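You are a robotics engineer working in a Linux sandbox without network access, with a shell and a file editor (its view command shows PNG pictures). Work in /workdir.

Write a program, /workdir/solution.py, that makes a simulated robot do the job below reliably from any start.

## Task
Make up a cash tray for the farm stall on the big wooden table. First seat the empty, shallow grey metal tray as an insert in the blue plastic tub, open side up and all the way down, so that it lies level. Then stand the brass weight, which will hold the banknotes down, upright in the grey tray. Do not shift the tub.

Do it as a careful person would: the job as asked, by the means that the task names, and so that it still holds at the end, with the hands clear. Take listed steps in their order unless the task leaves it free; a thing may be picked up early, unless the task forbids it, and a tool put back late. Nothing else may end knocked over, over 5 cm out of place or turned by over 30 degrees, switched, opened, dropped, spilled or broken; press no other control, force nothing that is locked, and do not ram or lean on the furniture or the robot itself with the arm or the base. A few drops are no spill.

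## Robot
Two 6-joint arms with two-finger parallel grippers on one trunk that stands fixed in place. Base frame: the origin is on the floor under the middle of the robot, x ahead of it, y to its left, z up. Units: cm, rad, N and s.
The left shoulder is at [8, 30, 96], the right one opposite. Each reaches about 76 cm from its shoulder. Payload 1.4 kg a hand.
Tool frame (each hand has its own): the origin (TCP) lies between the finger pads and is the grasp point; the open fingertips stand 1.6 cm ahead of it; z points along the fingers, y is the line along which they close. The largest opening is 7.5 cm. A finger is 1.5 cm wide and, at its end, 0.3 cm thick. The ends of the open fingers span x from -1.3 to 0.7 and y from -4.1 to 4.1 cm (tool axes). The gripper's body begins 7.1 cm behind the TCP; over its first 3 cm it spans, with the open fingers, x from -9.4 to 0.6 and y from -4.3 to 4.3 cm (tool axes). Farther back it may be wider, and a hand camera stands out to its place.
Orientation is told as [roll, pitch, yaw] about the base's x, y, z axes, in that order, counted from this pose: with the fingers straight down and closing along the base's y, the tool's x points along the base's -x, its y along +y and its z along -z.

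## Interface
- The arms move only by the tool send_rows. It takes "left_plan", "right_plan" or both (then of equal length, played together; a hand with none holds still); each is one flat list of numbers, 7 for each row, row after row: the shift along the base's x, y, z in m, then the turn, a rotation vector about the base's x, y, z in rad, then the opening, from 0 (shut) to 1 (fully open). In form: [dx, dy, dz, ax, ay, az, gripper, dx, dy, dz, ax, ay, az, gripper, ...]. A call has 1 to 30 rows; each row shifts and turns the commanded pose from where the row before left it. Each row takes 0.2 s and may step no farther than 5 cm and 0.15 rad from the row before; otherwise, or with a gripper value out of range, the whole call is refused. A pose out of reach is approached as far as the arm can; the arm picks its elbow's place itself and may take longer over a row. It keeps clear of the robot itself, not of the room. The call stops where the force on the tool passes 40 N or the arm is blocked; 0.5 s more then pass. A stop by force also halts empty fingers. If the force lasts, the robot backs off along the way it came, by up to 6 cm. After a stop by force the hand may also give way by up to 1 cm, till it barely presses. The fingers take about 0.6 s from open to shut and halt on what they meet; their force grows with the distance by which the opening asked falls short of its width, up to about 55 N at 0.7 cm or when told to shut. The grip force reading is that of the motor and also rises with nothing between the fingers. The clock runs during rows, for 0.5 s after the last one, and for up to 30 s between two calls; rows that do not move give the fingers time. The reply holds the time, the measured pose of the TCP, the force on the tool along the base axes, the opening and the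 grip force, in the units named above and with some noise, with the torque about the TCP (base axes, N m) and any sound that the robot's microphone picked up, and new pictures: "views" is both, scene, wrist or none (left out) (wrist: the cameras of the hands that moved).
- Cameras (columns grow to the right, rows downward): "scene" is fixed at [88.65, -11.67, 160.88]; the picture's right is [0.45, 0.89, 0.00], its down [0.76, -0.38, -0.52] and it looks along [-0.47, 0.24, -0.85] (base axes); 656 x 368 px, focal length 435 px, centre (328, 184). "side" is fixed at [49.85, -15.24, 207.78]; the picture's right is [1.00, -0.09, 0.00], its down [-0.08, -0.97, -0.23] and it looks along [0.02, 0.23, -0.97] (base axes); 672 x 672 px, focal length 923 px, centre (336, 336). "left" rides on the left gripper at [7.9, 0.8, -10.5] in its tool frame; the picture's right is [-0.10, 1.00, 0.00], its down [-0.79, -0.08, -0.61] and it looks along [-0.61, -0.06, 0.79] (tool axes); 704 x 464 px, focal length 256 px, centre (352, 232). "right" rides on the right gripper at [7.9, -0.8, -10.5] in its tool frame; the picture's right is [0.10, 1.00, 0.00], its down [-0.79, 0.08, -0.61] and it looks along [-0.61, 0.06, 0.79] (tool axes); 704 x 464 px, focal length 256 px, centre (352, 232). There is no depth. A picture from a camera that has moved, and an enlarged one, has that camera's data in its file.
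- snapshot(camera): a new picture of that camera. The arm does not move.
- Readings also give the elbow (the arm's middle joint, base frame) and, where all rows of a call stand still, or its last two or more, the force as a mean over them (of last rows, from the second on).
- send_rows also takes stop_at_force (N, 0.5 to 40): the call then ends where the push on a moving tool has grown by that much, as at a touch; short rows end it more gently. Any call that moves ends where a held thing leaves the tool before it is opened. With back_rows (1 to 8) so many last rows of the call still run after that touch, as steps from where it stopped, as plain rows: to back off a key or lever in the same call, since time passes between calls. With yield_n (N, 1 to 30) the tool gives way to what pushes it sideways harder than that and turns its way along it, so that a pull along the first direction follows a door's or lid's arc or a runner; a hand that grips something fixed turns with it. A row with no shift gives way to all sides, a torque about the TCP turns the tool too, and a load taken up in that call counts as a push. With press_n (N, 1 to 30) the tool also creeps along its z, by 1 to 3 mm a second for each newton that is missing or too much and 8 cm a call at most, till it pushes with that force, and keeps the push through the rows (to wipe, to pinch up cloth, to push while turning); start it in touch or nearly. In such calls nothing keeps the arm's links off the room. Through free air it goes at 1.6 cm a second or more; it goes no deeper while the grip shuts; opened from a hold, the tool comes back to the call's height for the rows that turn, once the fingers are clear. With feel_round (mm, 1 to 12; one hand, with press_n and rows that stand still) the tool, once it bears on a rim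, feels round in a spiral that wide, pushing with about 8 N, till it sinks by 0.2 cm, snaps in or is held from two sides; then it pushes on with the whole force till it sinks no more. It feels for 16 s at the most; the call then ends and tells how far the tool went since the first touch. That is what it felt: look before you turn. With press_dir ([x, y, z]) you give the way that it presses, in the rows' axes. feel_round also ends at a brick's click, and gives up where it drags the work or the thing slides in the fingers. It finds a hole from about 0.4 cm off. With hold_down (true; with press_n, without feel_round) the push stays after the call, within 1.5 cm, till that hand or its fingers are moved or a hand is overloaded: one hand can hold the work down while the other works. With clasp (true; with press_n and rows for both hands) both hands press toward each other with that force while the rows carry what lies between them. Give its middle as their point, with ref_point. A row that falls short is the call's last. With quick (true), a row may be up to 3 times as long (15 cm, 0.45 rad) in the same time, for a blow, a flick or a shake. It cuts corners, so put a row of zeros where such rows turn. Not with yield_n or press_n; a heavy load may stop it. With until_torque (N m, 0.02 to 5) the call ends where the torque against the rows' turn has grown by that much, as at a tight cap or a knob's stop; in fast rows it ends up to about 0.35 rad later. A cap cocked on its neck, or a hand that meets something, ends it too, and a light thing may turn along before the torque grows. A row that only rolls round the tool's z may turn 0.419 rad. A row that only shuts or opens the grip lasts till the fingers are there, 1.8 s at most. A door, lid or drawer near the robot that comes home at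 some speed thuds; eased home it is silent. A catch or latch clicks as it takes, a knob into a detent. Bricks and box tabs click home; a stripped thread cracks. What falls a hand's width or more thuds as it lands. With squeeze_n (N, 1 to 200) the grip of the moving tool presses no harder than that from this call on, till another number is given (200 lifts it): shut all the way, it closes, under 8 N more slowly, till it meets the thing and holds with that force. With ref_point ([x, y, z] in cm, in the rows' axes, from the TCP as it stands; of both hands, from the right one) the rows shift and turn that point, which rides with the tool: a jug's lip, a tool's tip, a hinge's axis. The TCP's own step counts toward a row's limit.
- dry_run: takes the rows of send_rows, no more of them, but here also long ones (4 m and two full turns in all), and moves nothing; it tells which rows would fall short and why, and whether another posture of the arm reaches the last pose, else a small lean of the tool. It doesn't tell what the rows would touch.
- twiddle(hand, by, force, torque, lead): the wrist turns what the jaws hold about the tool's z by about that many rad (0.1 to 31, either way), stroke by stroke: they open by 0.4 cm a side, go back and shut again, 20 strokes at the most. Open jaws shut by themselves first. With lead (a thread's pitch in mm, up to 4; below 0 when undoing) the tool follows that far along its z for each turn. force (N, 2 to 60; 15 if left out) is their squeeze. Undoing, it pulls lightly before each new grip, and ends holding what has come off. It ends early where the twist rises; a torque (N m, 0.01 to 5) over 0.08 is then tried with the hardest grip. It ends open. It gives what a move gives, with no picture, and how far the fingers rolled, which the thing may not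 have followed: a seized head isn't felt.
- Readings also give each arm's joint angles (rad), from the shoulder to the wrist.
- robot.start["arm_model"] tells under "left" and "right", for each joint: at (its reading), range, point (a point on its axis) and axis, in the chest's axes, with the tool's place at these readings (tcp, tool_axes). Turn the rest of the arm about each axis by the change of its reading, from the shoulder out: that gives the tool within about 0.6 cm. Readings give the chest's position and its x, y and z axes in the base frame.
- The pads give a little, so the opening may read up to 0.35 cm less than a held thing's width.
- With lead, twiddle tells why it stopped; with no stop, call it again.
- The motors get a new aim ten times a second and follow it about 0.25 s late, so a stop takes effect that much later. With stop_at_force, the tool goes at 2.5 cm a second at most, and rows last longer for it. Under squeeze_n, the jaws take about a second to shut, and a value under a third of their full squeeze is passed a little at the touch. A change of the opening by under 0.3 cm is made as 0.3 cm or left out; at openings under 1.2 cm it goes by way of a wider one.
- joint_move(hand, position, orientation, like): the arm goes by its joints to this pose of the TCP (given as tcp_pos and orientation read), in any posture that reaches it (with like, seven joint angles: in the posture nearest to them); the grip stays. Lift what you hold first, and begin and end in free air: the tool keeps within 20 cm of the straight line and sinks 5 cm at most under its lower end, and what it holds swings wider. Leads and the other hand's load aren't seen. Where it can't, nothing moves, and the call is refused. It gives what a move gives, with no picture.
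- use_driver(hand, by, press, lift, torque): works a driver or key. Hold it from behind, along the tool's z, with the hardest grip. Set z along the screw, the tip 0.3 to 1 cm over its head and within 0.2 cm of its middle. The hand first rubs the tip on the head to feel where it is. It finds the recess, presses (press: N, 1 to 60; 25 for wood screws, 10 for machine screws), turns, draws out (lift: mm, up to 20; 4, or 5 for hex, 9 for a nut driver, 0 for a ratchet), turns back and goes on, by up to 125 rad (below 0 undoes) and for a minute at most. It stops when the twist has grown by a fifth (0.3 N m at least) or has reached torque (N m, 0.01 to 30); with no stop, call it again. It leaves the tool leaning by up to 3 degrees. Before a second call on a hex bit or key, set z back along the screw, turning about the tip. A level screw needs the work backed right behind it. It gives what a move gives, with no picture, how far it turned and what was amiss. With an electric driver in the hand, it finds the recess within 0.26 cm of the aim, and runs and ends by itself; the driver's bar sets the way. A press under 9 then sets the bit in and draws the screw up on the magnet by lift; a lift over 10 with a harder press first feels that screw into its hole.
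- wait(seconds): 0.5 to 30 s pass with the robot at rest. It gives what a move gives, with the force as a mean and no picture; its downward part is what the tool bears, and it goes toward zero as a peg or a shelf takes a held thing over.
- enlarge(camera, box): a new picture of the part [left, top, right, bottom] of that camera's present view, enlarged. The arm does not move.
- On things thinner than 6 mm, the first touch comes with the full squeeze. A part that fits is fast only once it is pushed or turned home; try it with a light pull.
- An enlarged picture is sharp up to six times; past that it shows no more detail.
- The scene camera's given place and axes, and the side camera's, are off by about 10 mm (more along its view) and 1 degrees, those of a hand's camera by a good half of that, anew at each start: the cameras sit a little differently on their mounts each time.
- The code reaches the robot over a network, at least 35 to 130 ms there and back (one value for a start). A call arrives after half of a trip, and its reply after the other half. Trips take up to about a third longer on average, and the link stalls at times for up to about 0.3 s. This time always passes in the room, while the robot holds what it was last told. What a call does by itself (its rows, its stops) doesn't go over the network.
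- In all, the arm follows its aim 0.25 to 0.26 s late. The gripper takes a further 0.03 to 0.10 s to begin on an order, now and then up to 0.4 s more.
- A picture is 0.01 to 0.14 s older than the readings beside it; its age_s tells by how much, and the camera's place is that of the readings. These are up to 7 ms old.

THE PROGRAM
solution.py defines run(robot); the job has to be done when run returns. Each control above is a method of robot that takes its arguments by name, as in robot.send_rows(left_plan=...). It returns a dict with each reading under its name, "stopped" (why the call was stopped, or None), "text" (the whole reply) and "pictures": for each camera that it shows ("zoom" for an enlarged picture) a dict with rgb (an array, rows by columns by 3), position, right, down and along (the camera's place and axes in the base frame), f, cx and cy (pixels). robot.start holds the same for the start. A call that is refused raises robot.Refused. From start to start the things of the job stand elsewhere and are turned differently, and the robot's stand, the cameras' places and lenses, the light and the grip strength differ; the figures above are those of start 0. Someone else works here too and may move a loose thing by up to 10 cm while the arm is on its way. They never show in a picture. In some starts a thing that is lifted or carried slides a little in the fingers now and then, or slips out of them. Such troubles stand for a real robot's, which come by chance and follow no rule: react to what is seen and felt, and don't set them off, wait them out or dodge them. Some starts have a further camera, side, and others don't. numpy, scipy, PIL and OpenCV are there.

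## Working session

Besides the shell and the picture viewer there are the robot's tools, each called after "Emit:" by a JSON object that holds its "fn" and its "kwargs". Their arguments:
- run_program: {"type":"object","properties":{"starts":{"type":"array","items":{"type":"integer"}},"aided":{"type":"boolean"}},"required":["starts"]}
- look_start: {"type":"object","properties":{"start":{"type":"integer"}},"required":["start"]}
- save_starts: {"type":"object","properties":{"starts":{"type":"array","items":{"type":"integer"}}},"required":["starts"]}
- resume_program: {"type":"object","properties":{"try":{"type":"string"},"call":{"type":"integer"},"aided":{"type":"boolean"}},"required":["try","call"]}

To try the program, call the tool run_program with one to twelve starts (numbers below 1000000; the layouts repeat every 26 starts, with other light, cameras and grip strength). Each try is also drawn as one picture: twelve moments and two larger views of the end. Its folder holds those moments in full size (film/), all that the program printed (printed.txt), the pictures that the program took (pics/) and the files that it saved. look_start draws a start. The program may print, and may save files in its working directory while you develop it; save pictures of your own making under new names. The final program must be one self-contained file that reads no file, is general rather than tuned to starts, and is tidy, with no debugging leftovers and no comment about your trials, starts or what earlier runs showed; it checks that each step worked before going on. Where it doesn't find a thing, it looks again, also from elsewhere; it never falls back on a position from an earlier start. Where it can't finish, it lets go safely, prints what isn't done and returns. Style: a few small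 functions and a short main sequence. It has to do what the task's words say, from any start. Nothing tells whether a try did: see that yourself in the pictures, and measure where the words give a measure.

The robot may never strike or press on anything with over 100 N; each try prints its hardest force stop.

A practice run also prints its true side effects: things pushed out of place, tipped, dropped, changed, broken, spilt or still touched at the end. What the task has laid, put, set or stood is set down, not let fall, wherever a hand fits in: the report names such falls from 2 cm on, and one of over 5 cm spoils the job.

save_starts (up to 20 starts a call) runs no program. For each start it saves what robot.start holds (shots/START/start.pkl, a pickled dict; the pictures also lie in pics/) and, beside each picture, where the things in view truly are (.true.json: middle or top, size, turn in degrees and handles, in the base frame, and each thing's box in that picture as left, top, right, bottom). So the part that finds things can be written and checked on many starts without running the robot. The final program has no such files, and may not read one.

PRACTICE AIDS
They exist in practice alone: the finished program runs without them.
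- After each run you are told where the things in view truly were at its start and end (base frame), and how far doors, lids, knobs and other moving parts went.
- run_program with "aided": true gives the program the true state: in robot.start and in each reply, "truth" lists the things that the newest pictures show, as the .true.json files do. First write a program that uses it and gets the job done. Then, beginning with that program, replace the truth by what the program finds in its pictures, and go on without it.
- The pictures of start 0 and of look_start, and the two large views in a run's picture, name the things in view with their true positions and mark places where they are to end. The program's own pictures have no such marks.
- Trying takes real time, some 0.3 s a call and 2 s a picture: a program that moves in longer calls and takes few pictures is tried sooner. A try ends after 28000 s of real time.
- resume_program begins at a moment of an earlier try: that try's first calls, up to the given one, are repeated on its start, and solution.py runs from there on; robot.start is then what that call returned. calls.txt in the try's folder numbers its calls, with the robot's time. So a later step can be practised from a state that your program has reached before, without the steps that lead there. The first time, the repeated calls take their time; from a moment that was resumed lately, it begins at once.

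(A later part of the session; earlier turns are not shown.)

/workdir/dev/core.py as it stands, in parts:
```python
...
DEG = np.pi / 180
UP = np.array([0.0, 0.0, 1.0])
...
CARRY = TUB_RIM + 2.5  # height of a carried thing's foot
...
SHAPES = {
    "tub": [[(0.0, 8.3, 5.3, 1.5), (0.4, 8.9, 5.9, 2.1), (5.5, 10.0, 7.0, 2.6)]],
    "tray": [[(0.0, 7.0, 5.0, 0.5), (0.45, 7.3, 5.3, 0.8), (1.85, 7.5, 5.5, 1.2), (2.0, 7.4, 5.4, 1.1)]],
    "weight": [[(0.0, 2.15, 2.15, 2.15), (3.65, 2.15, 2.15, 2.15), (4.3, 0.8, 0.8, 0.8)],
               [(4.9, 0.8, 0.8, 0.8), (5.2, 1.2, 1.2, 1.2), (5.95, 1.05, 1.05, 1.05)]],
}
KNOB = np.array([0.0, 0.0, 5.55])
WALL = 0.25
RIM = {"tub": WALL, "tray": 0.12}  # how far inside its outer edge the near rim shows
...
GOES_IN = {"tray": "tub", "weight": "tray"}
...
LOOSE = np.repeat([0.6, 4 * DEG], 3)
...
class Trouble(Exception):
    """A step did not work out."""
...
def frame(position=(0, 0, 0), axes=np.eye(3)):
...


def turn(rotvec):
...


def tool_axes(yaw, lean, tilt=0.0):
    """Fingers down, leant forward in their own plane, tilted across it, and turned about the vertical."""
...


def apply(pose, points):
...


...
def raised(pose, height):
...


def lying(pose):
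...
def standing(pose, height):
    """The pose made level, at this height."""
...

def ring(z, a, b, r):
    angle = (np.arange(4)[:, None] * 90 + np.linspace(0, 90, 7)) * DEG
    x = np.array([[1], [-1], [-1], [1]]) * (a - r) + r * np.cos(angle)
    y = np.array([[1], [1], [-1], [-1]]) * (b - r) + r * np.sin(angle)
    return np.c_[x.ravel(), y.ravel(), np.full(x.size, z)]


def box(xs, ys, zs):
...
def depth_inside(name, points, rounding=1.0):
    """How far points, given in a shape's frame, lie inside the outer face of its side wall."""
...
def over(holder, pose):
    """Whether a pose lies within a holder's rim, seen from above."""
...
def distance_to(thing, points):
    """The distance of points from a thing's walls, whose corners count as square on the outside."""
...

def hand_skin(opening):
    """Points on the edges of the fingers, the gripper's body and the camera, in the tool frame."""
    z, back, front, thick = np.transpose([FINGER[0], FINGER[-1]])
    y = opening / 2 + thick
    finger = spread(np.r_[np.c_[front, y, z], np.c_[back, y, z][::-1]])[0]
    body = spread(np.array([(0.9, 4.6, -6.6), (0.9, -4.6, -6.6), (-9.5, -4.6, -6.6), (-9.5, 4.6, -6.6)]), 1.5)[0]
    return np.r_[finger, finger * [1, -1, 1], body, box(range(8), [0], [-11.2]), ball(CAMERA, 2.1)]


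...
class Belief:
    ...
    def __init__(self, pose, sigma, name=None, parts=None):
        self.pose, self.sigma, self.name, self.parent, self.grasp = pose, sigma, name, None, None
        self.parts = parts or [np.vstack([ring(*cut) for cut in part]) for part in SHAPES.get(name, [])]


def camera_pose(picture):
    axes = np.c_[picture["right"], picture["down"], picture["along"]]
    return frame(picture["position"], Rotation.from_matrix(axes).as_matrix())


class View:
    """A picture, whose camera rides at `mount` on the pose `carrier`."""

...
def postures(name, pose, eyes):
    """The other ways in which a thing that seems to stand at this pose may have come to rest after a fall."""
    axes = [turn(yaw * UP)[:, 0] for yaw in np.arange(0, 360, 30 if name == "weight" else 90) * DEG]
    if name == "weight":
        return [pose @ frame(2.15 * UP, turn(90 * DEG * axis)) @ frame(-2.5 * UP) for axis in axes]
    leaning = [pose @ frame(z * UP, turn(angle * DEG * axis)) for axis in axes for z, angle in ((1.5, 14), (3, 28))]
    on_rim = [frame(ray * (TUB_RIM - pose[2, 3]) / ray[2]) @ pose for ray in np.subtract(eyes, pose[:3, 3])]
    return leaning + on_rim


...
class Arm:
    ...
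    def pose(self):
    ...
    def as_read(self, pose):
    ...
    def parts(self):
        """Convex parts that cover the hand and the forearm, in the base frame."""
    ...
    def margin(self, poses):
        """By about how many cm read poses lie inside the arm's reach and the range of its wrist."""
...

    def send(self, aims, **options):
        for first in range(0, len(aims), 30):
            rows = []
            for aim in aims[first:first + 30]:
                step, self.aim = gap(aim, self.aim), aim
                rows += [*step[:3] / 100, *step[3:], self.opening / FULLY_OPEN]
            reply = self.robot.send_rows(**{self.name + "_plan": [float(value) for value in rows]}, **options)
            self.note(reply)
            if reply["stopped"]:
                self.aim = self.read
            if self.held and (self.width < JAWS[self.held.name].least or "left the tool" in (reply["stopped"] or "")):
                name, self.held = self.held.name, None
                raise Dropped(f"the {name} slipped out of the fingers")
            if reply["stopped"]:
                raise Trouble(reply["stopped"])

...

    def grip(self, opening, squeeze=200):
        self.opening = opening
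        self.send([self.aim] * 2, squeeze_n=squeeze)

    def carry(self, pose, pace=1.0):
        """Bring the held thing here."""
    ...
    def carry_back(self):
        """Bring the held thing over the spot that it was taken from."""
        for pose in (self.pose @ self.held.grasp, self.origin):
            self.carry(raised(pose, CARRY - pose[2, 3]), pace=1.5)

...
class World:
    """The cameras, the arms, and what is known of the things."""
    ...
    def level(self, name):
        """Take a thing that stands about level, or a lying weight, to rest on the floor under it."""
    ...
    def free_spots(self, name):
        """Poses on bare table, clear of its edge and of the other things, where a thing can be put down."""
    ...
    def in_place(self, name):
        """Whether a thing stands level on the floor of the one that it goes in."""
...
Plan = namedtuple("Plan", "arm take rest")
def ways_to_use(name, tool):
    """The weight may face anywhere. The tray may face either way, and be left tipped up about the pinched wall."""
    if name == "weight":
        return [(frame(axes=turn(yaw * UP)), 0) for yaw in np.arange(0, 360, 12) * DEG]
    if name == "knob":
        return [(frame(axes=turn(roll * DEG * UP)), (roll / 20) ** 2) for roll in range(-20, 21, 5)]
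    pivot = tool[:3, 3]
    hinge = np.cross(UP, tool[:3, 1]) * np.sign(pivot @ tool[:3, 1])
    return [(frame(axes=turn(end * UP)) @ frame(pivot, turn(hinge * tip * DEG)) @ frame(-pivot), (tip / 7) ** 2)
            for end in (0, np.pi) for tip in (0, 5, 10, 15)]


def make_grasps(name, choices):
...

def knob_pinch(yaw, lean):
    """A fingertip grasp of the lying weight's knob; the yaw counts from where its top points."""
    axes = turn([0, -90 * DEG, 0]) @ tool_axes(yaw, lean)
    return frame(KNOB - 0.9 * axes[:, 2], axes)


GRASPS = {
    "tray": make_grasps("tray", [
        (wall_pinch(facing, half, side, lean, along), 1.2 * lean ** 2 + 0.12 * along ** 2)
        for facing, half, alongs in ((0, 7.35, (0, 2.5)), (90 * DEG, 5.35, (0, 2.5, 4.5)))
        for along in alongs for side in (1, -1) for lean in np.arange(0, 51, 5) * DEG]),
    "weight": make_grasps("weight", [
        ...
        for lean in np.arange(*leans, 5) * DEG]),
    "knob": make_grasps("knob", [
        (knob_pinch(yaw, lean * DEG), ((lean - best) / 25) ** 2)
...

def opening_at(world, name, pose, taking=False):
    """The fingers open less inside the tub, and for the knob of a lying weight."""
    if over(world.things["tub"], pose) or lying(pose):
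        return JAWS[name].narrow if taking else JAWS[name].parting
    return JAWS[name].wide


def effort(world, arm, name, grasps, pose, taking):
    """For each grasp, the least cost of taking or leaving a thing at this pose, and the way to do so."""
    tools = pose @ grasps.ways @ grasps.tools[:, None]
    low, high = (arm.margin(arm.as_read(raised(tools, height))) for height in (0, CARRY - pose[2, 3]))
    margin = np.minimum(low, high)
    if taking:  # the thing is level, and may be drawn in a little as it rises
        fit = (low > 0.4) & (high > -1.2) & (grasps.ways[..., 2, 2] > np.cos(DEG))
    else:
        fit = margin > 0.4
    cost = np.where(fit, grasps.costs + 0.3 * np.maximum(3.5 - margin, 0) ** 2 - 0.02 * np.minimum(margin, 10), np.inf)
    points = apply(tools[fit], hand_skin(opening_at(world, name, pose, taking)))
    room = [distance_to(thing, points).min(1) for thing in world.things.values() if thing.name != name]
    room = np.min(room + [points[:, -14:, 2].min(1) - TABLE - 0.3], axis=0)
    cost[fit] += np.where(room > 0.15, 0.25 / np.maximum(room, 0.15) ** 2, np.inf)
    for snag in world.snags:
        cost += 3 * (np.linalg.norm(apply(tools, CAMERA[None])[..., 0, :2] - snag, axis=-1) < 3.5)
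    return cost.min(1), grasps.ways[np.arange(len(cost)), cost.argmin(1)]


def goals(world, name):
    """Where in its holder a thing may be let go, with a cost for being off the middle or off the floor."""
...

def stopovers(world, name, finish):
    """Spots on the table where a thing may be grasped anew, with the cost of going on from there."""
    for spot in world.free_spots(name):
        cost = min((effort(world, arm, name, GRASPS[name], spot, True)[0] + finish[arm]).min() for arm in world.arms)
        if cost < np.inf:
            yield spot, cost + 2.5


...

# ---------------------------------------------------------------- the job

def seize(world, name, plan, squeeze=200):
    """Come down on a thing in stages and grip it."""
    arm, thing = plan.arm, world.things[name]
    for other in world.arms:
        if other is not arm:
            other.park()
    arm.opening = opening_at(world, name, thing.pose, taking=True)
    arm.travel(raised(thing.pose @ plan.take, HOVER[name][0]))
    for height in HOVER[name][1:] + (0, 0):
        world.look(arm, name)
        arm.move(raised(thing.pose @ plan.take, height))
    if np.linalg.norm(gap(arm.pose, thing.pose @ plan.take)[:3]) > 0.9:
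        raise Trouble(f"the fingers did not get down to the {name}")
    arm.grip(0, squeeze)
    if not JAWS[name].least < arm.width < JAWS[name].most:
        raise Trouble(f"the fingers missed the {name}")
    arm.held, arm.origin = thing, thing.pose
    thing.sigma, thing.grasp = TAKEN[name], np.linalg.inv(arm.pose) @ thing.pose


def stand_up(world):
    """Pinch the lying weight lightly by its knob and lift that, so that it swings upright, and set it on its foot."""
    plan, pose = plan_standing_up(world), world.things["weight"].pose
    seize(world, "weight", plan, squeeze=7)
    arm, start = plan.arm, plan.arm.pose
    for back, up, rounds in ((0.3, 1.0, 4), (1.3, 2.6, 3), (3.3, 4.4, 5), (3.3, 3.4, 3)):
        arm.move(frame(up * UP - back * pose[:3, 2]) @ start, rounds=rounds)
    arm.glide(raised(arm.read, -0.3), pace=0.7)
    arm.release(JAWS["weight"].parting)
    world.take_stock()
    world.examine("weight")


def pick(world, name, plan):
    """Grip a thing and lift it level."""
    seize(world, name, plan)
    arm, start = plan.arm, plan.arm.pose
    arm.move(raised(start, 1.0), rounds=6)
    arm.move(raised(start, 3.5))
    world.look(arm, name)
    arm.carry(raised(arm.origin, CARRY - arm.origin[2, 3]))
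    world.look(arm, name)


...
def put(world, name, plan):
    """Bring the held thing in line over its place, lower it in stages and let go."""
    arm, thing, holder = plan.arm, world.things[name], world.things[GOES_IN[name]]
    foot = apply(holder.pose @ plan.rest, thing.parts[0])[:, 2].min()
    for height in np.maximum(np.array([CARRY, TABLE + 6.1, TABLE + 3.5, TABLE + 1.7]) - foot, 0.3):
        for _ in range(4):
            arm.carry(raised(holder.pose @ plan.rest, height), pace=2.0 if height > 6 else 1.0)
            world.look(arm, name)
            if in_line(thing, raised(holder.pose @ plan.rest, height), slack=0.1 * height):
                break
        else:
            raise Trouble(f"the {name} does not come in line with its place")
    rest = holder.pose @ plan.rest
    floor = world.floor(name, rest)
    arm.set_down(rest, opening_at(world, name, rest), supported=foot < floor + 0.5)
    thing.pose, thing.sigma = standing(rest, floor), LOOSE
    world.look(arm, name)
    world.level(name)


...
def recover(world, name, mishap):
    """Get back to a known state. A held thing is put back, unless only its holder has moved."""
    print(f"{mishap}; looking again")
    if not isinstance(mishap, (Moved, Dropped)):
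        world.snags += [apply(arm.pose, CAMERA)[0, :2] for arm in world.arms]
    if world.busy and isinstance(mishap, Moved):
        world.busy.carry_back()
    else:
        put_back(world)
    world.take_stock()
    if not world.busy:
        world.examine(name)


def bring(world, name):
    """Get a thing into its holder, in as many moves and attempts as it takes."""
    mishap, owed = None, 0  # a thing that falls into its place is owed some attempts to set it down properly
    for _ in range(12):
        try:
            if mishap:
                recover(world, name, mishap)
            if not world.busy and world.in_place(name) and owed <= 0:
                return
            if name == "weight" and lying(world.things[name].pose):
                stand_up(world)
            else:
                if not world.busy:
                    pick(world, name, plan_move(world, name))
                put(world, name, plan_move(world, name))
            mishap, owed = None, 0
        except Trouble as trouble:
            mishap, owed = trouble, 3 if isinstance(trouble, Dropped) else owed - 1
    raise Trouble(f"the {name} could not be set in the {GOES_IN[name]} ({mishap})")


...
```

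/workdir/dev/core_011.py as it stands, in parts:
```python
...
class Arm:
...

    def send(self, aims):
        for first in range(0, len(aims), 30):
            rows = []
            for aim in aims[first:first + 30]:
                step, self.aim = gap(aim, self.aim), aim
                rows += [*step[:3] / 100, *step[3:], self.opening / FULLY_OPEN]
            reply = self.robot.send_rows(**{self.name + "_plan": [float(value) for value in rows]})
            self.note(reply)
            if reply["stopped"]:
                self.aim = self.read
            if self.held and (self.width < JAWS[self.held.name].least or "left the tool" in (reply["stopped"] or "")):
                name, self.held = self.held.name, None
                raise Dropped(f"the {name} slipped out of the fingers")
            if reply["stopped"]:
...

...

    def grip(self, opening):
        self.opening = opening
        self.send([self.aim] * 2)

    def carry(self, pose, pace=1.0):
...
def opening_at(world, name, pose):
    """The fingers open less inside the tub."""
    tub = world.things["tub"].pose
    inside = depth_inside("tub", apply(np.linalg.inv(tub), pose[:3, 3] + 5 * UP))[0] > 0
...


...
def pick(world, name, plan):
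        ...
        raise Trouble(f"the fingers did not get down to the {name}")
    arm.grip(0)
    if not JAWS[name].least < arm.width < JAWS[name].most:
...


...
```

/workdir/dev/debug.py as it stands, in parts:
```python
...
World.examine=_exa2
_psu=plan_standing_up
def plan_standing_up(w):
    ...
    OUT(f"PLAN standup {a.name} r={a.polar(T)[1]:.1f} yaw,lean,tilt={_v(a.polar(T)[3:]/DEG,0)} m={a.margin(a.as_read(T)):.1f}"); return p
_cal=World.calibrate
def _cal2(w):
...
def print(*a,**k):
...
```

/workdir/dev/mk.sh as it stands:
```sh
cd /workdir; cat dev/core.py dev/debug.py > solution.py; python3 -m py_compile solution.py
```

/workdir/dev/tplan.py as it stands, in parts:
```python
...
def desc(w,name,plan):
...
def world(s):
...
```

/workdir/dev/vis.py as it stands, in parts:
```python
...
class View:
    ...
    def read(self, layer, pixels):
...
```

```bash
cd /workdir; cp dev/core.py dev/core_015.py; python - <<'E'
p='dev/core.py'; s=open(p).read()
def rep(a,b,n=1):
    global s
    assert s.count(a)==n,(a,s.count(a)); s=s.replace(a,b)
def cut(a,b,new=''):
    global s
    i=s.index(a); j=s.index(b,i); s=s[:i]+new+s[j:]
rep('KNOB = np.array([0.0, 0.0, 5.55])\n','')
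rep('''def ring(z, a, b, r):''','''def tipped(pose, angle):
    """The poses of a weight that would stand at this one, tipped by the angle toward each of twelve sides."""
    middle = (2.5 * np.cos(angle) + 2.15 * np.sin(angle)) * UP
    return [pose @ frame(middle, turn(yaw * UP) @ turn([0, angle, 0])) @ frame(-2.5 * UP)
            for yaw in np.arange(0, 360, 30) * DEG]


def ring(z, a, b, r):''')
rep('''    axes = [turn(yaw * UP)[:, 0] for yaw in np.arange(0, 360, 30 if name == "weight" else 90) * DEG]
    if name == "weight":
        return [pose @ frame(2.15 * UP, turn(90 * DEG * axis)) @ frame(-2.5 * UP) for axis in axes]
    leaning = [pose @ frame(z * UP, turn(angle * DEG * axis)) for axis in axes for z, angle in ((1.5, 14), (3, 28))]
''','''    if name == "weight":
        return tipped(pose, 90 * DEG)
    axes = np.array([(1, 0, 0), (0, 1, 0), (-1, 0, 0), (0, -1, 0)])
    leaning = [pose @ frame(z * UP, turn(angle * DEG * axis)) for axis in axes for z, angle in ((1.5, 14), (3, 28))]
''')
rep('''        self.parts = parts or [np.vstack([ring(*cut) for cut in part]) for part in SHAPES.get(name, [])]
''','''        self.parts = parts or [np.vstack([ring(*cut) for cut in part]) for part in SHAPES.get(name, [])]

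    def foot(self, pose):
        """The height of the thing's lowest point at this pose."""
        return apply(pose, self.parts[0])[:, 2].min()

    def lifted(self, pose):
        """This pose of the thing, brought to the height for carrying."""
        return raised(pose, CARRY - self.foot(pose))
''')
rep('''    def grip(self, opening, squeeze=200):
        self.opening = opening
        self.send([self.aim] * 2, squeeze_n=squeeze)
''','''    def grip(self, opening):
        self.opening = opening
        self.send([self.aim] * 2)
''')
rep("    def send(self, aims, **options):","    def send(self, aims):")
rep('''[float(value) for value in rows]}, **options)''','''[float(value) for value in rows]})''')
rep('''            self.carry(raised(pose, CARRY - pose[2, 3]), pace=1.5)''','''            self.carry(self.held.lifted(pose), pace=1.5)''')
rep('''    arm.carry(raised(arm.origin, CARRY - arm.origin[2, 3]))''','''    arm.carry(arm.held.lifted(arm.origin))''')
rep('''    foot = apply(holder.pose @ plan.rest, thing.parts[0])[:, 2].min()''','''    foot = thing.foot(holder.pose @ plan.rest)''')
rep('''    if name == "knob":
        return [(frame(axes=turn(roll * DEG * UP)), (roll / 20) ** 2) for roll in range(-20, 21, 5)]
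''','')
cut('def knob_pinch','GRASPS = {')
cut('''    "knob": make_grasps''','}\n\n\ndef opening_at','''    "lying weight": make_grasps("weight", [
        (frame(2.1 * UP, tool_axes(0, lean + end * 90 * DEG)), 0.8 * (lean - 10 * DEG) ** 2)
        for end in (1, -1) for lean in np.arange(-30, 51, 5) * DEG]),
''')
rep('''    """The fingers open less inside the tub, and for the knob of a lying weight."""
    if over(world.things["tub"], pose) or lying(pose):''','''    """The fingers open less inside the tub."""
    if over(world.things["tub"], pose):''')
rep('''    low, high = (arm.margin(arm.as_read(raised(tools, height))) for height in (0, CARRY - pose[2, 3]))
''','''    foot = world.things[name].foot(pose)
    low, high = (arm.margin(arm.as_read(raised(tools, height))) for height in (0, CARRY - foot))
''')
rep('''    cost = np.where(fit, grasps.costs''','''    fit &= apply(tools, box((-0.8, 0.6), (-opening / 2, opening / 2), [1.6]))[..., 2].min(-1) > foot + 0.2
    cost = np.where(fit, grasps.costs''')
rep('''    tools = pose @ grasps.ways @ grasps.tools[:, None]
''','''    tools, opening = pose @ grasps.ways @ grasps.tools[:, None], opening_at(world, name, pose, taking)
''')
rep("hand_skin(opening_at(world, name, pose, taking))","hand_skin(opening)")
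cut('def stopovers(','# ---------------------------------------------------------------- the job','''def finishing(world, name, grasps, ends):
    """For each arm and grasp, the least cost of leaving a thing at one of these ends."""
    return {arm: np.min([effort(world, arm, name, grasps, end, False)[0] + cost for end, cost in ends], axis=0)
            for arm in world.arms}


def stopovers(world, name, grasps, spots, finish):
    """The spots where a thing may be grasped anew, with the cost of going on from there."""
    for spot in spots:
        cost = min((effort(world, arm, name, grasps, spot, True)[0] + finish[arm]).min() for arm in world.arms)
        if cost < np.inf:
            yield spot, cost + 2.5


def stage(world, name):
    """The grasps, ends and stopover spots for a thing. A lying weight is first to be left so that it tips upright."""
    grasps, ends, spots = GRASPS[name], goals(world, name), world.free_spots(name)
    if not lying(world.things[name].pose):
        return grasps, ends, spots
    spots = spots[::len(spots) // 40 + 1]
    upright = stopovers(world, name, grasps, spots, finishing(world, name, grasps, ends))
    ends = [(pose, cost) for spot, cost in upright for pose in tipped(spot, 20 * DEG)]
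    return GRASPS["lying weight"], ends, [pose for spot in spots for pose in tipped(spot, 90 * DEG)]


def plan_move(world, name):
    """The best next move for a thing, held or not: straight to its end, or else to a stopover."""
    thing, (all_grasps, ends, spots) = world.things[name], stage(world, name)
    if world.busy:
        grasps = make_grasps(name, [(np.linalg.inv(thing.grasp), 0)])
        takes = {world.busy: (np.zeros(1), np.eye(4)[None])}
    else:
        grasps = all_grasps
        takes = {arm: effort(world, arm, name, grasps, thing.pose, True) for arm in world.arms}

    def options(targets):
        for (arm, (taking, takes_by)), (target, cost) in itertools.product(takes.items(), targets):
            leaving, leaves_by = effort(world, arm, name, grasps, target, False)
            i = (taking + leaving).argmin()
            rest = np.linalg.inv(world.things[GOES_IN[name]].pose) @ target @ leaves_by[i]
            yield taking[i] + leaving[i] + cost, Plan(arm, takes_by[i] @ grasps.tools[i], rest)

    best, finish = min(options(ends), key=itemgetter(0)), finishing(world, name, all_grasps, ends)
    if best[0] > min(costs.min() for costs in finish.values()) + 4:
        best = min([best, *options(stopovers(world, name, all_grasps, spots, finish))], key=itemgetter(0))
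    if best[0] == np.inf:
        raise Trouble(f"no grasp brings the {name} to its place")
    return best[1]


''')
rep("def seize(world, name, plan, squeeze=200):","def seize(world, name, plan):")
rep("    arm.grip(0, squeeze)","    arm.grip(0)")
cut('def stand_up(world):','def pick(world')
rep('''    thing.pose, thing.sigma = standing(rest, floor), LOOSE''','''    thing.pose, thing.sigma = rest if lying(rest) else standing(rest, floor), LOOSE''')
rep('''            if not world.busy and world.in_place(name) and owed <= 0:
                return
            if name == "weight" and lying(world.things[name].pose):
                stand_up(world)
            else:
                if not world.busy:
                    pick(world, name, plan_move(world, name))
                put(world, name, plan_move(world, name))
''','''            if not world.busy:
                if world.in_place(name) and owed <= 0:
                    return
                pick(world, name, plan_move(world, name))
            put(world, name, plan_move(world, name))
''')
rep("    for _ in range(12):\n        try:","    for _ in range(16):\n        try:")
open(p,'w').write(s)
p='dev/debug.py'; s=open(p).read()
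cut('_psu=plan_standing_up','_cal=World.calibrate')
open(p,'w').write(s)
E
cat > dev/tlie.py <<'E'
from tplan import *
rng=np.random.default_rng(int(sys.argv[1])); mode=sys.argv[2]
def sim2(w,name='weight'):
    out=[]
    for hop in range(5):
        t0=time.time(); t=w.things[name]
        try: plan=plan_move(w,name)
        except Trouble as e: out.append('FAIL'); return out
        arm=plan.arm; d=desc(w,name,plan); t.grasp=np.linalg.inv(plan.take); arm.held=t; t1=time.time()
        try: p2=plan_move(w,name)
        except Trouble as e: out.append('FAIL2'); arm.held=None; return out
        arm.held=None; t.pose=w.things[GOES_IN[name]].pose@p2.rest
        out.append(f"{d} -> {desc(w,name,plan)} tilt {np.degrees(np.arccos(min(1,t.pose[2,2]))):.0f} at {t.pose[:2,3].round()} ({t1-t0:.0f}s,{time.time()-t1:.0f}s)")
        if not lying(t.pose): return out
        w.level(name)
    return out+['FAIL3']
for s in rng.permutation(13)[:int(sys.argv[3])]:
    r,w=world(s); tub=w.things['tub'].pose; p0=w.things['weight'].pose
    w.things['tray'].pose=tub@frame([0.5,0,0.4])
    for k in range(2):
        t=w.things['weight']
        while True:
            if mode=='in': p=w.things['tray'].pose@frame([rng.uniform(-5,5),rng.uniform(-3,3),0.35],turn(rng.uniform(0,6.3)*UP))
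            else: p=frame(p0[:3,3]+[*rng.normal(0,3,2),0]+(tub[:3,3]-p0[:3,3])*rng.uniform(0,0.4),turn(rng.uniform(0,6.3)*UP))
            t.pose=tipped(p,90*DEG)[0]; pts=apply(t.pose,np.vstack(t.parts))
            if mode=='in' and depth_inside('tray',apply(np.linalg.inv(w.things['tray'].pose),pts)).min()>0.2: break
            if mode!='in' and distance_to(w.things['tub'],pts).min()>0.1 and not over(w.things['tub'],p): break
        w.level('weight'); print(s,t.pose[:2,3].round(),'knob toward',np.degrees(np.arctan2(t.pose[1,2],t.pose[0,2])).round())
        for l in sim2(w): print('    ',l,flush=True)
E
(OMP_NUM_THREADS=1 timeout 560 python dev/tlie.py 0 out 7 > /tmp/a.txt 2>&1 & OMP_NUM_THREADS=1 timeout 560 python dev/tlie.py 1 in 7 > /tmp/b.txt 2>&1; wait); cat /tmp/a.txt; echo; cat /tmp/b.txt
```

```text
10 [53. -5.] knob toward -165.0
     FAIL
10 [52. -7.] knob toward 45.0
     FAIL
2 [ 50. -15.] knob toward 138.0
     right r=45.4 yaw=-62 lean=15 m=7.8 -> right r=44.9 yaw=106 lean=-59 m=11.3 tilt 20 at [ 50. -38.] (8s,4s)
2 [ 50. -15.] knob toward -125.0
     right r=44.6 yaw=37 lean=15 m=9.3 -> right r=44.9 yaw=106 lean=-59 m=11.3 tilt 20 at [ 50. -38.] (8s,5s)
7 [ 53. -18.] knob toward -100.0
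     right r=48.2 yaw=68 lean=20 m=5.7 -> right r=46.1 yaw=-106 lean=-56 m=11.6 tilt 20 at [ 52. -31.] (8s,4s)
7 [ 55. -14.] knob toward -39.0
     FAIL
4 [ 63. -13.] knob toward 116.0
     FAIL
4 [ 61. -13.] knob toward -39.0
     right r=58.4 yaw=-54 lean=50 m=3.6 -> right r=53.9 yaw=-57 lean=50 m=7.0 tilt 90 at [ 59. -31.] (6s,4s)
     right r=53.9 yaw=123 lean=-10 m=0.6 -> right r=57.9 yaw=-111 lean=-80 m=1.5 tilt 20 at [ 60. -10.] (6s,3s)
5 [ 53. -11.] knob toward -59.0
     right r=50.9 yaw=-80 lean=30 m=2.6 -> right r=44.8 yaw=72 lean=30 m=9.7 tilt 90 at [ 49. -41.] (10s,6s)
     right r=44.8 yaw=-108 lean=5 m=4.8 -> right r=44.1 yaw=109 lean=-67 m=11.7 tilt 20 at [ 50. -26.] (7s,4s)
5 [ 50. -15.] knob toward 21.0
     right r=48.3 yaw=2 lean=20 m=8.1 -> right r=44.1 yaw=87 lean=20 m=8.3 tilt 90 at [ 50. -30.] (10s,6s)
     right r=44.1 yaw=-93 lean=10 m=8.2 -> right r=45.0 yaw=106 lean=-64 m=10.5 tilt 20 at [ 50. -38.] (8s,4s)
12 [ 50. -22.] knob toward -73.0
     right r=45.5 yaw=100 lean=15 m=6.0 -> right r=47.0 yaw=-107 lean=-65 m=10.6 tilt 20 at [ 52. -40.] (7s,4s)
12 [ 51. -31.] knob toward 72.0
     right r=45.4 yaw=-110 lean=5 m=4.0 -> right r=46.2 yaw=-110 lean=-71 m=11.3 tilt 20 at [ 52. -28.] (7s,4s)
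0 [73. -7.] knob toward -117.0
     FAIL
0 [69. -5.] knob toward 38.0
     FAIL

1 [53.  8.] knob toward -39.0
     left r=54.3 yaw=-13 lean=30 m=6.1 -> left r=44.1 yaw=87 lean=30 m=8.2 tilt 90 at [50. 30.] (10s,6s)
     left r=44.1 yaw=-93 lean=10 m=8.2 -> left r=44.1 yaw=109 lean=-62 m=12.4 tilt 20 at [50. 34.] (8s,4s)
1 [53.  6.] knob toward 44.0
     right r=61.2 yaw=7 lean=45 m=5.7 -> right r=44.8 yaw=72 lean=45 m=10.7 tilt 90 at [ 49. -41.] (10s,6s)
     right r=44.8 yaw=-108 lean=10 m=4.0 -> right r=49.5 yaw=-110 lean=-70 m=9.2 tilt 20 at [ 53. -12.] (8s,5s)
10 [54.  4.] knob toward 14.0
     FAIL
10 [57.  9.] knob toward -5.0
     left r=57.6 yaw=17 lean=30 m=2.8 -> left r=44.1 yaw=87 lean=30 m=8.2 tilt 90 at [50. 30.] (10s,6s)
     left r=44.1 yaw=-93 lean=10 m=8.2 -> left r=44.1 yaw=109 lean=-62 m=12.4 tilt 20 at [50. 34.] (8s,4s)
7 [58. -0.] knob toward 62.0
     right r=61.5 yaw=31 lean=50 m=5.1 -> right r=46.7 yaw=72 lean=50 m=9.3 tilt 90 at [ 51. -41.] (10s,6s)
     right r=46.7 yaw=-108 lean=5 m=4.5 -> right r=46.0 yaw=-113 lean=-67 m=9.1 tilt 20 at [ 52. -31.] (8s,4s)
7 [56. -1.] knob toward 31.0
     right r=59.9 yaw=-0 lean=40 m=5.1 -> right r=46.7 yaw=72 lean=40 m=8.7 tilt 90 at [ 51. -41.] (10s,6s)
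     right r=46.7 yaw=-108 lean=5 m=4.5 -> right r=46.0 yaw=-113 lean=-67 m=9.1 tilt 20 at [ 52. -31.] (8s,4s)
9 [56. -2.] knob toward 62.0
     right r=58.7 yaw=32 lean=35 m=2.6 -> right r=42.9 yaw=-78 lean=35 m=10.7 tilt 90 at [ 48. -36.] (10s,6s)
     right r=42.9 yaw=102 lean=5 m=7.1 -> right r=42.9 yaw=-108 lean=-65 m=11.0 tilt 20 at [ 48. -40.] (7s,4s)
9 [47.  1.] knob toward -14.0
     FAIL
12 [ 60. -14.] knob toward 100.0
     FAIL
12 [60. -8.] knob toward -77.0
     FAIL
4 [66. 18.] knob toward -109.0
     FAIL
4 [65. 11.] knob toward -115.0
     FAIL
5 [55. 11.] knob toward -127.0
     right r=61.9 yaw=13 lean=40 m=2.8 -> right r=45.0 yaw=106 lean=-34 m=10.2 tilt 20 at [ 50. -38.] (10s,4s)
5 [51. 10.] knob toward 10.0
     left r=51.4 yaw=32 lean=35 m=9.7 -> left r=44.8 yaw=-72 lean=35 m=10.1 tilt 90 at [49. 41.] (10s,6s)
     left r=44.8 yaw=108 lean=5 m=4.8 -> left r=46.5 yaw=111 lean=-75 m=10.9 tilt 20 at [52. 37.] (7s,4s)
```

```bash
cd /workdir; ls; ls dev; wc -l dev/*.py; sed -n 1,330p dev/core.py
```

```text
__pycache__
dev
lay.py
m.png
m2.png
pics
runs
shots
solution.py
start0
calls.py
carve.pkl
carve.py
carve2.py
carve3.py
chain.py
chroma.py
core.py
core_011.py
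core_012.py
core_014.py
core_015.py
data.py
debug.py
err.py
events.py
exp1.py
exp_aided.py
extra.py
fing.py
fing2.py
kin.py
mk.sh
mont.py
mounts.pkl
out.sh
reach.py
reach2.py
rep.py
resume.py
shape.pkl
shape.py
shape2.py
showlog.py
slips.py
sum.sh
t.py
t31.py
tdet.py
texam.py
tips.py
tlie.py
tlook.py
tmap.py
tplan.py
trand.py
vis.py
    10 dev/calls.py
    27 dev/carve.py
    23 dev/carve2.py
    34 dev/carve3.py
    61 dev/chain.py
    19 dev/chroma.py
  1041 dev/core.py
   891 dev/core_011.py
   992 dev/core_012.py
  1018 dev/core_014.py
  1046 dev/core_015.py
    23 dev/data.py
   110 dev/debug.py
    18 dev/err.py
    22 dev/events.py
    18 dev/exp1.py
   121 dev/exp_aided.py
    31 dev/extra.py
    18 dev/fing.py
    23 dev/fing2.py
    23 dev/kin.py
    13 dev/mont.py
    25 dev/reach.py
    34 dev/reach2.py
    27 dev/rep.py
    16 dev/resume.py
    28 dev/shape.py
    28 dev/shape2.py
     6 dev/showlog.py
    13 dev/slips.py
    15 dev/t.py
    13 dev/t31.py
    16 dev/tdet.py
    18 dev/texam.py
    18 dev/tips.py
    29 dev/tlie.py
    18 dev/tlook.py
    15 dev/tmap.py
    34 dev/tplan.py
    29 dev/trand.py
   256 dev/vis.py
  6220 total
"""Seat the grey tray in the blue tub, then stand the brass weight in the tray.

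The things are found by colour and placed exactly by fitting their outlines to edges in the pictures.
The same fit tells where a hand truly is, and what it holds, so each approach is corrected as it goes.
Lengths are in cm, and poses are 4 x 4 matrices in the base frame.
"""
import itertools
from collections import namedtuple
from functools import partial
from operator import itemgetter

import cv2
import numpy as np
from scipy.spatial.transform import Rotation

DEG = np.pi / 180
UP = np.array([0.0, 0.0, 1.0])
TABLE = 80.0
TUB_RIM = TABLE + 5.5
CARRY = TUB_RIM + 2.5  # height of a carried thing's foot

# A shape is made of convex parts, each a stack of rounded rectangles: (height, half length, half width, corner radius).
SHAPES = {
    "tub": [[(0.0, 8.3, 5.3, 1.5), (0.4, 8.9, 5.9, 2.1), (5.5, 10.0, 7.0, 2.6)]],
    "tray": [[(0.0, 7.0, 5.0, 0.5), (0.45, 7.3, 5.3, 0.8), (1.85, 7.5, 5.5, 1.2), (2.0, 7.4, 5.4, 1.1)]],
    "weight": [[(0.0, 2.15, 2.15, 2.15), (3.65, 2.15, 2.15, 2.15), (4.3, 0.8, 0.8, 0.8)],
               [(4.9, 0.8, 0.8, 0.8), (5.2, 1.2, 1.2, 1.2), (5.95, 1.05, 1.05, 1.05)]],
}
WALL = 0.25
RIM = {"tub": WALL, "tray": 0.12}  # how far inside its outer edge the near rim shows
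FLOOR = {"tub": 0.4, "tray": 0.35}
ORDER = list(SHAPES)
GOES_IN = {"tray": "tub", "weight": "tray"}
# Ranges of log(red / green) and log(green / blue), counted from those of the table's wood.
HUES = {
    "tub": [(-9.0, -0.29), (-9.0, -0.22)],
    "tray": [(-0.28, -0.06), (-0.5, -0.11)],
    "weight": [(-0.1, 0.27), (0.17, 9.0)],
}

# Cuts through a finger, in the tool frame: (z, least x, greatest x, thickness).
FINGER = [(1.6, -0.8, 0.6, 0.18), (-0.7, -2.6, 0.6, 0.45), (-3.7, -5.0, 0.6, 1.6), (-6.6, -9.4, 0.6, 2.7)]
CAMERA = np.array([8.5, 0.0, -11.5])
FULLY_OPEN = 7.5
# Finger openings on the table, for taking from the tub and for letting go there, and the range read while holding.
Jaws = namedtuple("Jaws", "wide narrow parting least most")
JAWS = {"tray": Jaws(3.2, 1.6, 0.9, 0.1, 0.7), "weight": Jaws(FULLY_OPEN, 5.8, 5.8, 1.2, 4.8)}
HOVER = {"tray": (6.0, 2.3), "weight": (7.5, 4.5)}  # heights over the grasp from which the descending hand looks

# How far a pose may stray from where it is expected: x, y, z and the turns about them.
FIRM = np.repeat([1e-3, 1e-5], 3)
RESTING = np.array([0.5, 0.5, 1e-3, 1e-5, 1e-5, 2.5 * DEG])
LOOSE = np.repeat([0.6, 4 * DEG], 3)
TAKEN = {"tray": np.repeat([0.4, 3 * DEG], 3), "weight": np.repeat([0.4, 0.4 * DEG], 3)}
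HELD = {"tray": np.array([0.1, 0.04, 0.1, 0.6 * DEG, 2 * DEG, 0.6 * DEG]), "weight": TAKEN["weight"]}
FIXED_CAMERA = np.repeat([1.2, 0.9 * DEG], 3)
HAND_CAMERA = np.repeat([0.6, 0.6 * DEG], 3)
HAND_UNSEEN = np.repeat([1.2, 4 * DEG], 3)
HAND_SEEN = np.repeat([0.7, 2.5 * DEG], 3)
LEAST_SHAKE = np.repeat([0.9, 2 * DEG], 3)


class Trouble(Exception):
    """A step did not work out."""


class Moved(Trouble):
    """A thing is no longer where it stood."""


class Dropped(Trouble):
    """A thing has left the fingers."""


# ---------------------------------------------------------------- geometry

def frame(position=(0, 0, 0), axes=np.eye(3)):
    pose = np.eye(4)
    pose[:3, :3], pose[:3, 3] = axes, position
    return pose


def turn(rotvec):
    return Rotation.from_rotvec(rotvec).as_matrix()


def tool_axes(yaw, lean, tilt=0.0):
    """Fingers down, leant forward in their own plane, tilted across it, and turned about the vertical."""
    return Rotation.from_euler("ZXY", [yaw, tilt, -lean]).as_matrix() * [-1, 1, -1]


def apply(pose, points):
    return points @ pose[..., :3, :3].swapaxes(-1, -2) + pose[..., None, :3, 3]


def nudged(pose, step):
    return frame(pose[:3, 3] + step[:3], turn(step[3:]) @ pose[:3, :3])


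def gap(pose, origin):
    """The shift and the turn that lead from the origin to the pose."""
    return np.r_[pose[:3, 3] - origin[:3, 3], Rotation.from_matrix(pose[:3, :3] @ origin[:3, :3].T).as_rotvec()]


def raised(pose, height):
    return frame(height * UP) @ pose


def lying(pose):
    return pose[2, 2] < 0.5


def standing(pose, height):
    """The pose made level, at this height."""
    return frame([*pose[:2, 3], height], turn(np.arctan2(pose[1, 0], pose[0, 0]) * UP))


def tipped(pose, angle):
    """The poses of a weight that would stand at this one, tipped by the angle toward each of twelve sides."""
    middle = (2.5 * np.cos(angle) + 2.15 * np.sin(angle)) * UP
    return [pose @ frame(middle, turn(yaw * UP) @ turn([0, angle, 0])) @ frame(-2.5 * UP)
            for yaw in np.arange(0, 360, 30) * DEG]


def ring(z, a, b, r):
    angle = (np.arange(4)[:, None] * 90 + np.linspace(0, 90, 7)) * DEG
    x = np.array([[1], [-1], [-1], [1]]) * (a - r) + r * np.cos(angle)
    y = np.array([[1], [1], [-1], [-1]]) * (b - r) + r * np.sin(angle)
    return np.c_[x.ravel(), y.ravel(), np.full(x.size, z)]


def box(xs, ys, zs):
    return np.array(list(itertools.product(xs, ys, zs)), float)


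def ball(centre, radius):
    return centre + radius * np.r_[np.eye(3), -np.eye(3), box(*[(-0.6, 0.6)] * 3)]


def spread(corners, spacing=0.5):
    """Evenly spaced points on a closed line, and the line's direction at each."""
    corners = np.r_[corners, corners[:1]]
    run = np.r_[0, np.cumsum(np.linalg.norm(np.diff(corners, axis=0), axis=1))]
    places = np.arange(0, run[-1], spacing) + np.array([[-0.1], [0], [0.1]])
    before, points, after = np.stack([np.interp(places % run[-1], run, c) for c in corners.T], -1)
    return points, after - before


def depth_inside(name, points, rounding=1.0):
    """How far points, given in a shape's frame, lie inside the outer face of its side wall."""
    heights, *sizes = (np.array(SHAPES[name][0]) * [1, 1, 1, rounding]).T
    a, b, r = (np.interp(points[..., 2], heights, size) for size in sizes)
    dx, dy = np.abs(points[..., 0]) - a + r, np.abs(points[..., 1]) - b + r
    return r - np.hypot(np.maximum(dx, 0), np.maximum(dy, 0)) - np.minimum(np.maximum(dx, dy), 0)


def over(holder, pose):
    """Whether a pose lies within a holder's rim, seen from above."""
    return depth_inside(holder.name, apply(np.linalg.inv(holder.pose), pose[:3, 3] + 6 * UP))[0] > 0


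def distance_to(thing, points):
    """The distance of points from a thing's walls, whose corners count as square on the outside."""
    points = apply(np.linalg.inv(thing.pose), points)
    depth = depth_inside(thing.name, points)
    beside = np.maximum(depth - WALL, -depth_inside(thing.name, points, 0)) if thing.name in FLOOR else -depth
    return np.hypot(np.maximum(beside, 0), np.maximum(points[..., 2] - SHAPES[thing.name][-1][-1][0], 0))


def finger_parts(opening):
    return [np.vstack([box((x0, x1), side * (opening / 2 + np.array([0, thick])), [z]) for z, x0, x1, thick in cuts])
            for side in (1, -1) for cuts in zip(FINGER, FINGER[1:])]


def hand_parts(opening):
    return finger_parts(opening) + [box((-9.5, 0.9), (-4.6, 4.6), (-6.6, -9.0))]


def hand_skin(opening):
    """Points on the edges of the fingers, the gripper's body and the camera, in the tool frame."""
    z, back, front, thick = np.transpose([FINGER[0], FINGER[-1]])
    y = opening / 2 + thick
    finger = spread(np.r_[np.c_[front, y, z], np.c_[back, y, z][::-1]])[0]
    body = spread(np.array([(0.9, 4.6, -6.6), (0.9, -4.6, -6.6), (-9.5, -4.6, -6.6), (-9.5, 4.6, -6.6)]), 1.5)[0]
    return np.r_[finger, finger * [1, -1, 1], body, box(range(8), [0], [-11.2]), ball(CAMERA, 2.1)]


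# ---------------------------------------------------------------- seeing

class Belief:
    """A pose that pictures may correct. With a parent, it is expected to move along with that."""

    def __init__(self, pose, sigma, name=None, parts=None):
        self.pose, self.sigma, self.name, self.parent, self.grasp = pose, sigma, name, None, None
        self.parts = parts or [np.vstack([ring(*cut) for cut in part]) for part in SHAPES.get(name, [])]

    def foot(self, pose):
        """The height of the thing's lowest point at this pose."""
        return apply(pose, self.parts[0])[:, 2].min()

    def lifted(self, pose):
        """This pose of the thing, brought to the height for carrying."""
        return raised(pose, CARRY - self.foot(pose))


def camera_pose(picture):
    axes = np.c_[picture["right"], picture["down"], picture["along"]]
    return frame(picture["position"], Rotation.from_matrix(axes).as_matrix())


class View:
    """A picture, whose camera rides at `mount` on the pose `carrier`."""

    def __init__(self, picture, carrier, mount=np.eye(4)):
        self.carrier, self.mount = carrier, mount
        self.f, self.centre = picture["f"], np.array([picture["cx"], picture["cy"]]) - 0.5
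        light = np.log(cv2.GaussianBlur(picture["rgb"].astype(np.float32), (0, 0), 1.0) + 10)
        self.colour = np.dstack([-np.diff(light), light[..., 1]])  # the two hues, and brightness
        self.free = np.zeros(light.shape[:2], np.uint8)
        self.free[3:-3, 3:-3] = 1

    @property
    def camera(self):
        return self.carrier.pose @ self.mount

    def project(self, points):
        local = apply(np.linalg.inv(self.camera), points)
        return self.f * local[..., :2] / np.maximum(local[..., 2:], 0.1) + self.centre, local[..., 2]

    def blank(self, parts, margin):
        """Leave out what these convex parts cover."""
        for part in parts:
            pixels, depth = self.project(part)
            if (depth > 1).sum() > 2:
                hull = cv2.convexHull(pixels[depth > 1].astype(np.int32))
                cv2.fillConvexPoly(self.free, hull, 0)
                cv2.polylines(self.free, [hull], True, 0, int(2 * margin * self.f / max(depth.max(), 10)) + 1)

    def top_view(self, height):
        """Hues and brightness on GRID at this height, counted from the wood's; NaN where it is not seen."""
        pixels = self.project(GRID + height * UP)[0]
        colour = np.where(sample(self.free, pixels)[..., None] > 0, sample(self.colour, pixels), np.nan)
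        middle = colour[(abs(GRID[..., 0] - 62) < 12) & (abs(GRID[..., 1]) < 45) & ~np.isnan(colour[..., 0])]
        return colour - (np.median(middle, axis=0) if len(middle) else np.nan)


CELL = 0.5
GRID = np.stack(np.meshgrid(np.arange(32, 88, CELL), np.arange(-72, 72, CELL), TABLE, indexing="ij"), -1)[:, :, 0]


def sample(layer, pixels):
    pixels = pixels.astype(np.float32)
    return cv2.remap(layer, pixels[..., 0], pixels[..., 1], cv2.INTER_LINEAR, borderMode=cv2.BORDER_REPLICATE)


def footprint(name, yaw, margin):
    """A thing's outline from above, grown by the margin, in cells of GRID."""
    cells = np.arange(-15, 15.1, CELL)
    points = box(cells, cells, [1.85 if name == "weight" else 9]) @ turn(yaw * UP)
    return (depth_inside(name, points) > -margin).reshape(len(cells), -1).astype(np.float32)


def guesses(view, name, count=3):
    """The poses on the table where a patch of the thing's colour and size stands out most."""
    hues = view.top_view({"tub": 4.0, "tray": 1.5, "weight": 3.0}[name])[..., :2]
    least, most = np.transpose(HUES[name])
    alike = ((hues > least) & (hues < most)).all(2).astype(np.float32)
    yaws = [0.0] if name == "weight" else np.arange(0, 180, 7.5) * DEG
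    scores = []
    for yaw in yaws:
        inner, outer = footprint(name, yaw, 0), footprint(name, yaw, 2.5) - footprint(name, yaw, 0.7)
        kernel = inner / inner.sum() - outer / outer.sum()
        scores.append(cv2.filter2D(alike, -1, kernel, borderType=cv2.BORDER_CONSTANT))
    scores = np.array(scores)
    for _ in range(count):
        k, i, j = np.unravel_index(scores.argmax(), scores.shape)
        if scores[k, i, j] > 0.3:
            yield frame(GRID[i, j], turn(yaws[k] * UP)), scores[k, i, j]
        scores[:, np.linalg.norm(GRID - GRID[i, j], axis=2) < 5] = 0


def postures(name, pose, eyes):
    """The other ways in which a thing that seems to stand at this pose may have come to rest after a fall."""
    if name == "weight":
        return tipped(pose, 90 * DEG)
    axes = np.array([(1, 0, 0), (0, 1, 0), (-1, 0, 0), (0, -1, 0)])
    leaning = [pose @ frame(z * UP, turn(angle * DEG * axis)) for axis in axes for z, angle in ((1.5, 14), (3, 28))]
    on_rim = [frame(ray * (TUB_RIM - pose[2, 3]) / ray[2]) @ pose for ray in np.subtract(eyes, pose[:3, 3])]
    return leaning + on_rim


def hidden_by(thing, points, eye):
    """Which of the points a thing covers, seen from the eye."""
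    points, eye = np.split(apply(np.linalg.inv(thing.pose), np.vstack([points, eye])), [-1])
    top = SHAPES[thing.name][0][-1]
    rays = (eye - points) / np.linalg.norm(eye - points, axis=1, keepdims=True)
    path = points[:, None] + np.arange(0.5, 20, 0.35)[:, None] * rays[:, None]
    near = (np.abs(path - top[0] / 2 * UP) < [top[1] + 1.6, top[2] + 1.6, top[0] / 2]).all(2)
    depth = depth_inside(thing.name, path[near])
    near[near] = (depth > -0.2) & ((depth < 0.4) | (path[near][:, 2] < 0.4))
    return near.any(1)


def outline(view, thing, others):
    """A thing's visible edge points (in its frame), their normals in the picture, and how much brightness counts."""
    eye, lines, hulls = view.camera[:3, 3], [], []
    for part in thing.parts:
        pixels, depth = view.project(apply(thing.pose, part))
        if (depth > 1).sum() < 4:
            return [], [], []
        part, pixels = part[depth > 1], pixels[depth > 1].astype(np.float32)
        order = cv2.convexHull(pixels, returnPoints=False)[:, 0]
        lines.append(spread(part[order]))
        hulls.append(pixels[order])
    if thing.name in FLOOR:  # the near half of the rim shows against the inside
        z, *sizes = SHAPES[thing.name][0][-1]
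        points, ways = spread(ring(z, *np.subtract(sizes, RIM[thing.name])))
        sight = apply(np.linalg.inv(thing.pose), eye) - points
        near = (np.cross(ways, UP) * sight).sum(1) > 0.3 * np.linalg.norm(ways, axis=1) * np.linalg.norm(sight, axis=1)
        lines.append((points[near], ways[near]))
    source = np.concatenate([np.full(len(line[0]), i) for i, line in enumerate(lines)])
    points, ways = (np.vstack(column) for column in zip(*lines))
    pixels, ahead = view.project(apply(thing.pose, np.array([points, points + ways])))[0]
    normals = (ahead - pixels)[:, ::-1] * [1, -1] / (np.linalg.norm(ahead - pixels, axis=1, keepdims=True) + 1e-9)
    seen = sample(view.free, pixels[None])[0] > 0
    for i, hull in enumerate(hulls if len(hulls) > 1 else []):
        seen &= (source == i) | [cv2.pointPolygonTest(hull, tuple(p), False) < 0 for p in pixels + 2 * normals]
    for other in others:
        if other is not thing and seen.any():
            seen[seen] = ~hidden_by(other, apply(thing.pose, points[seen]), eye)
```

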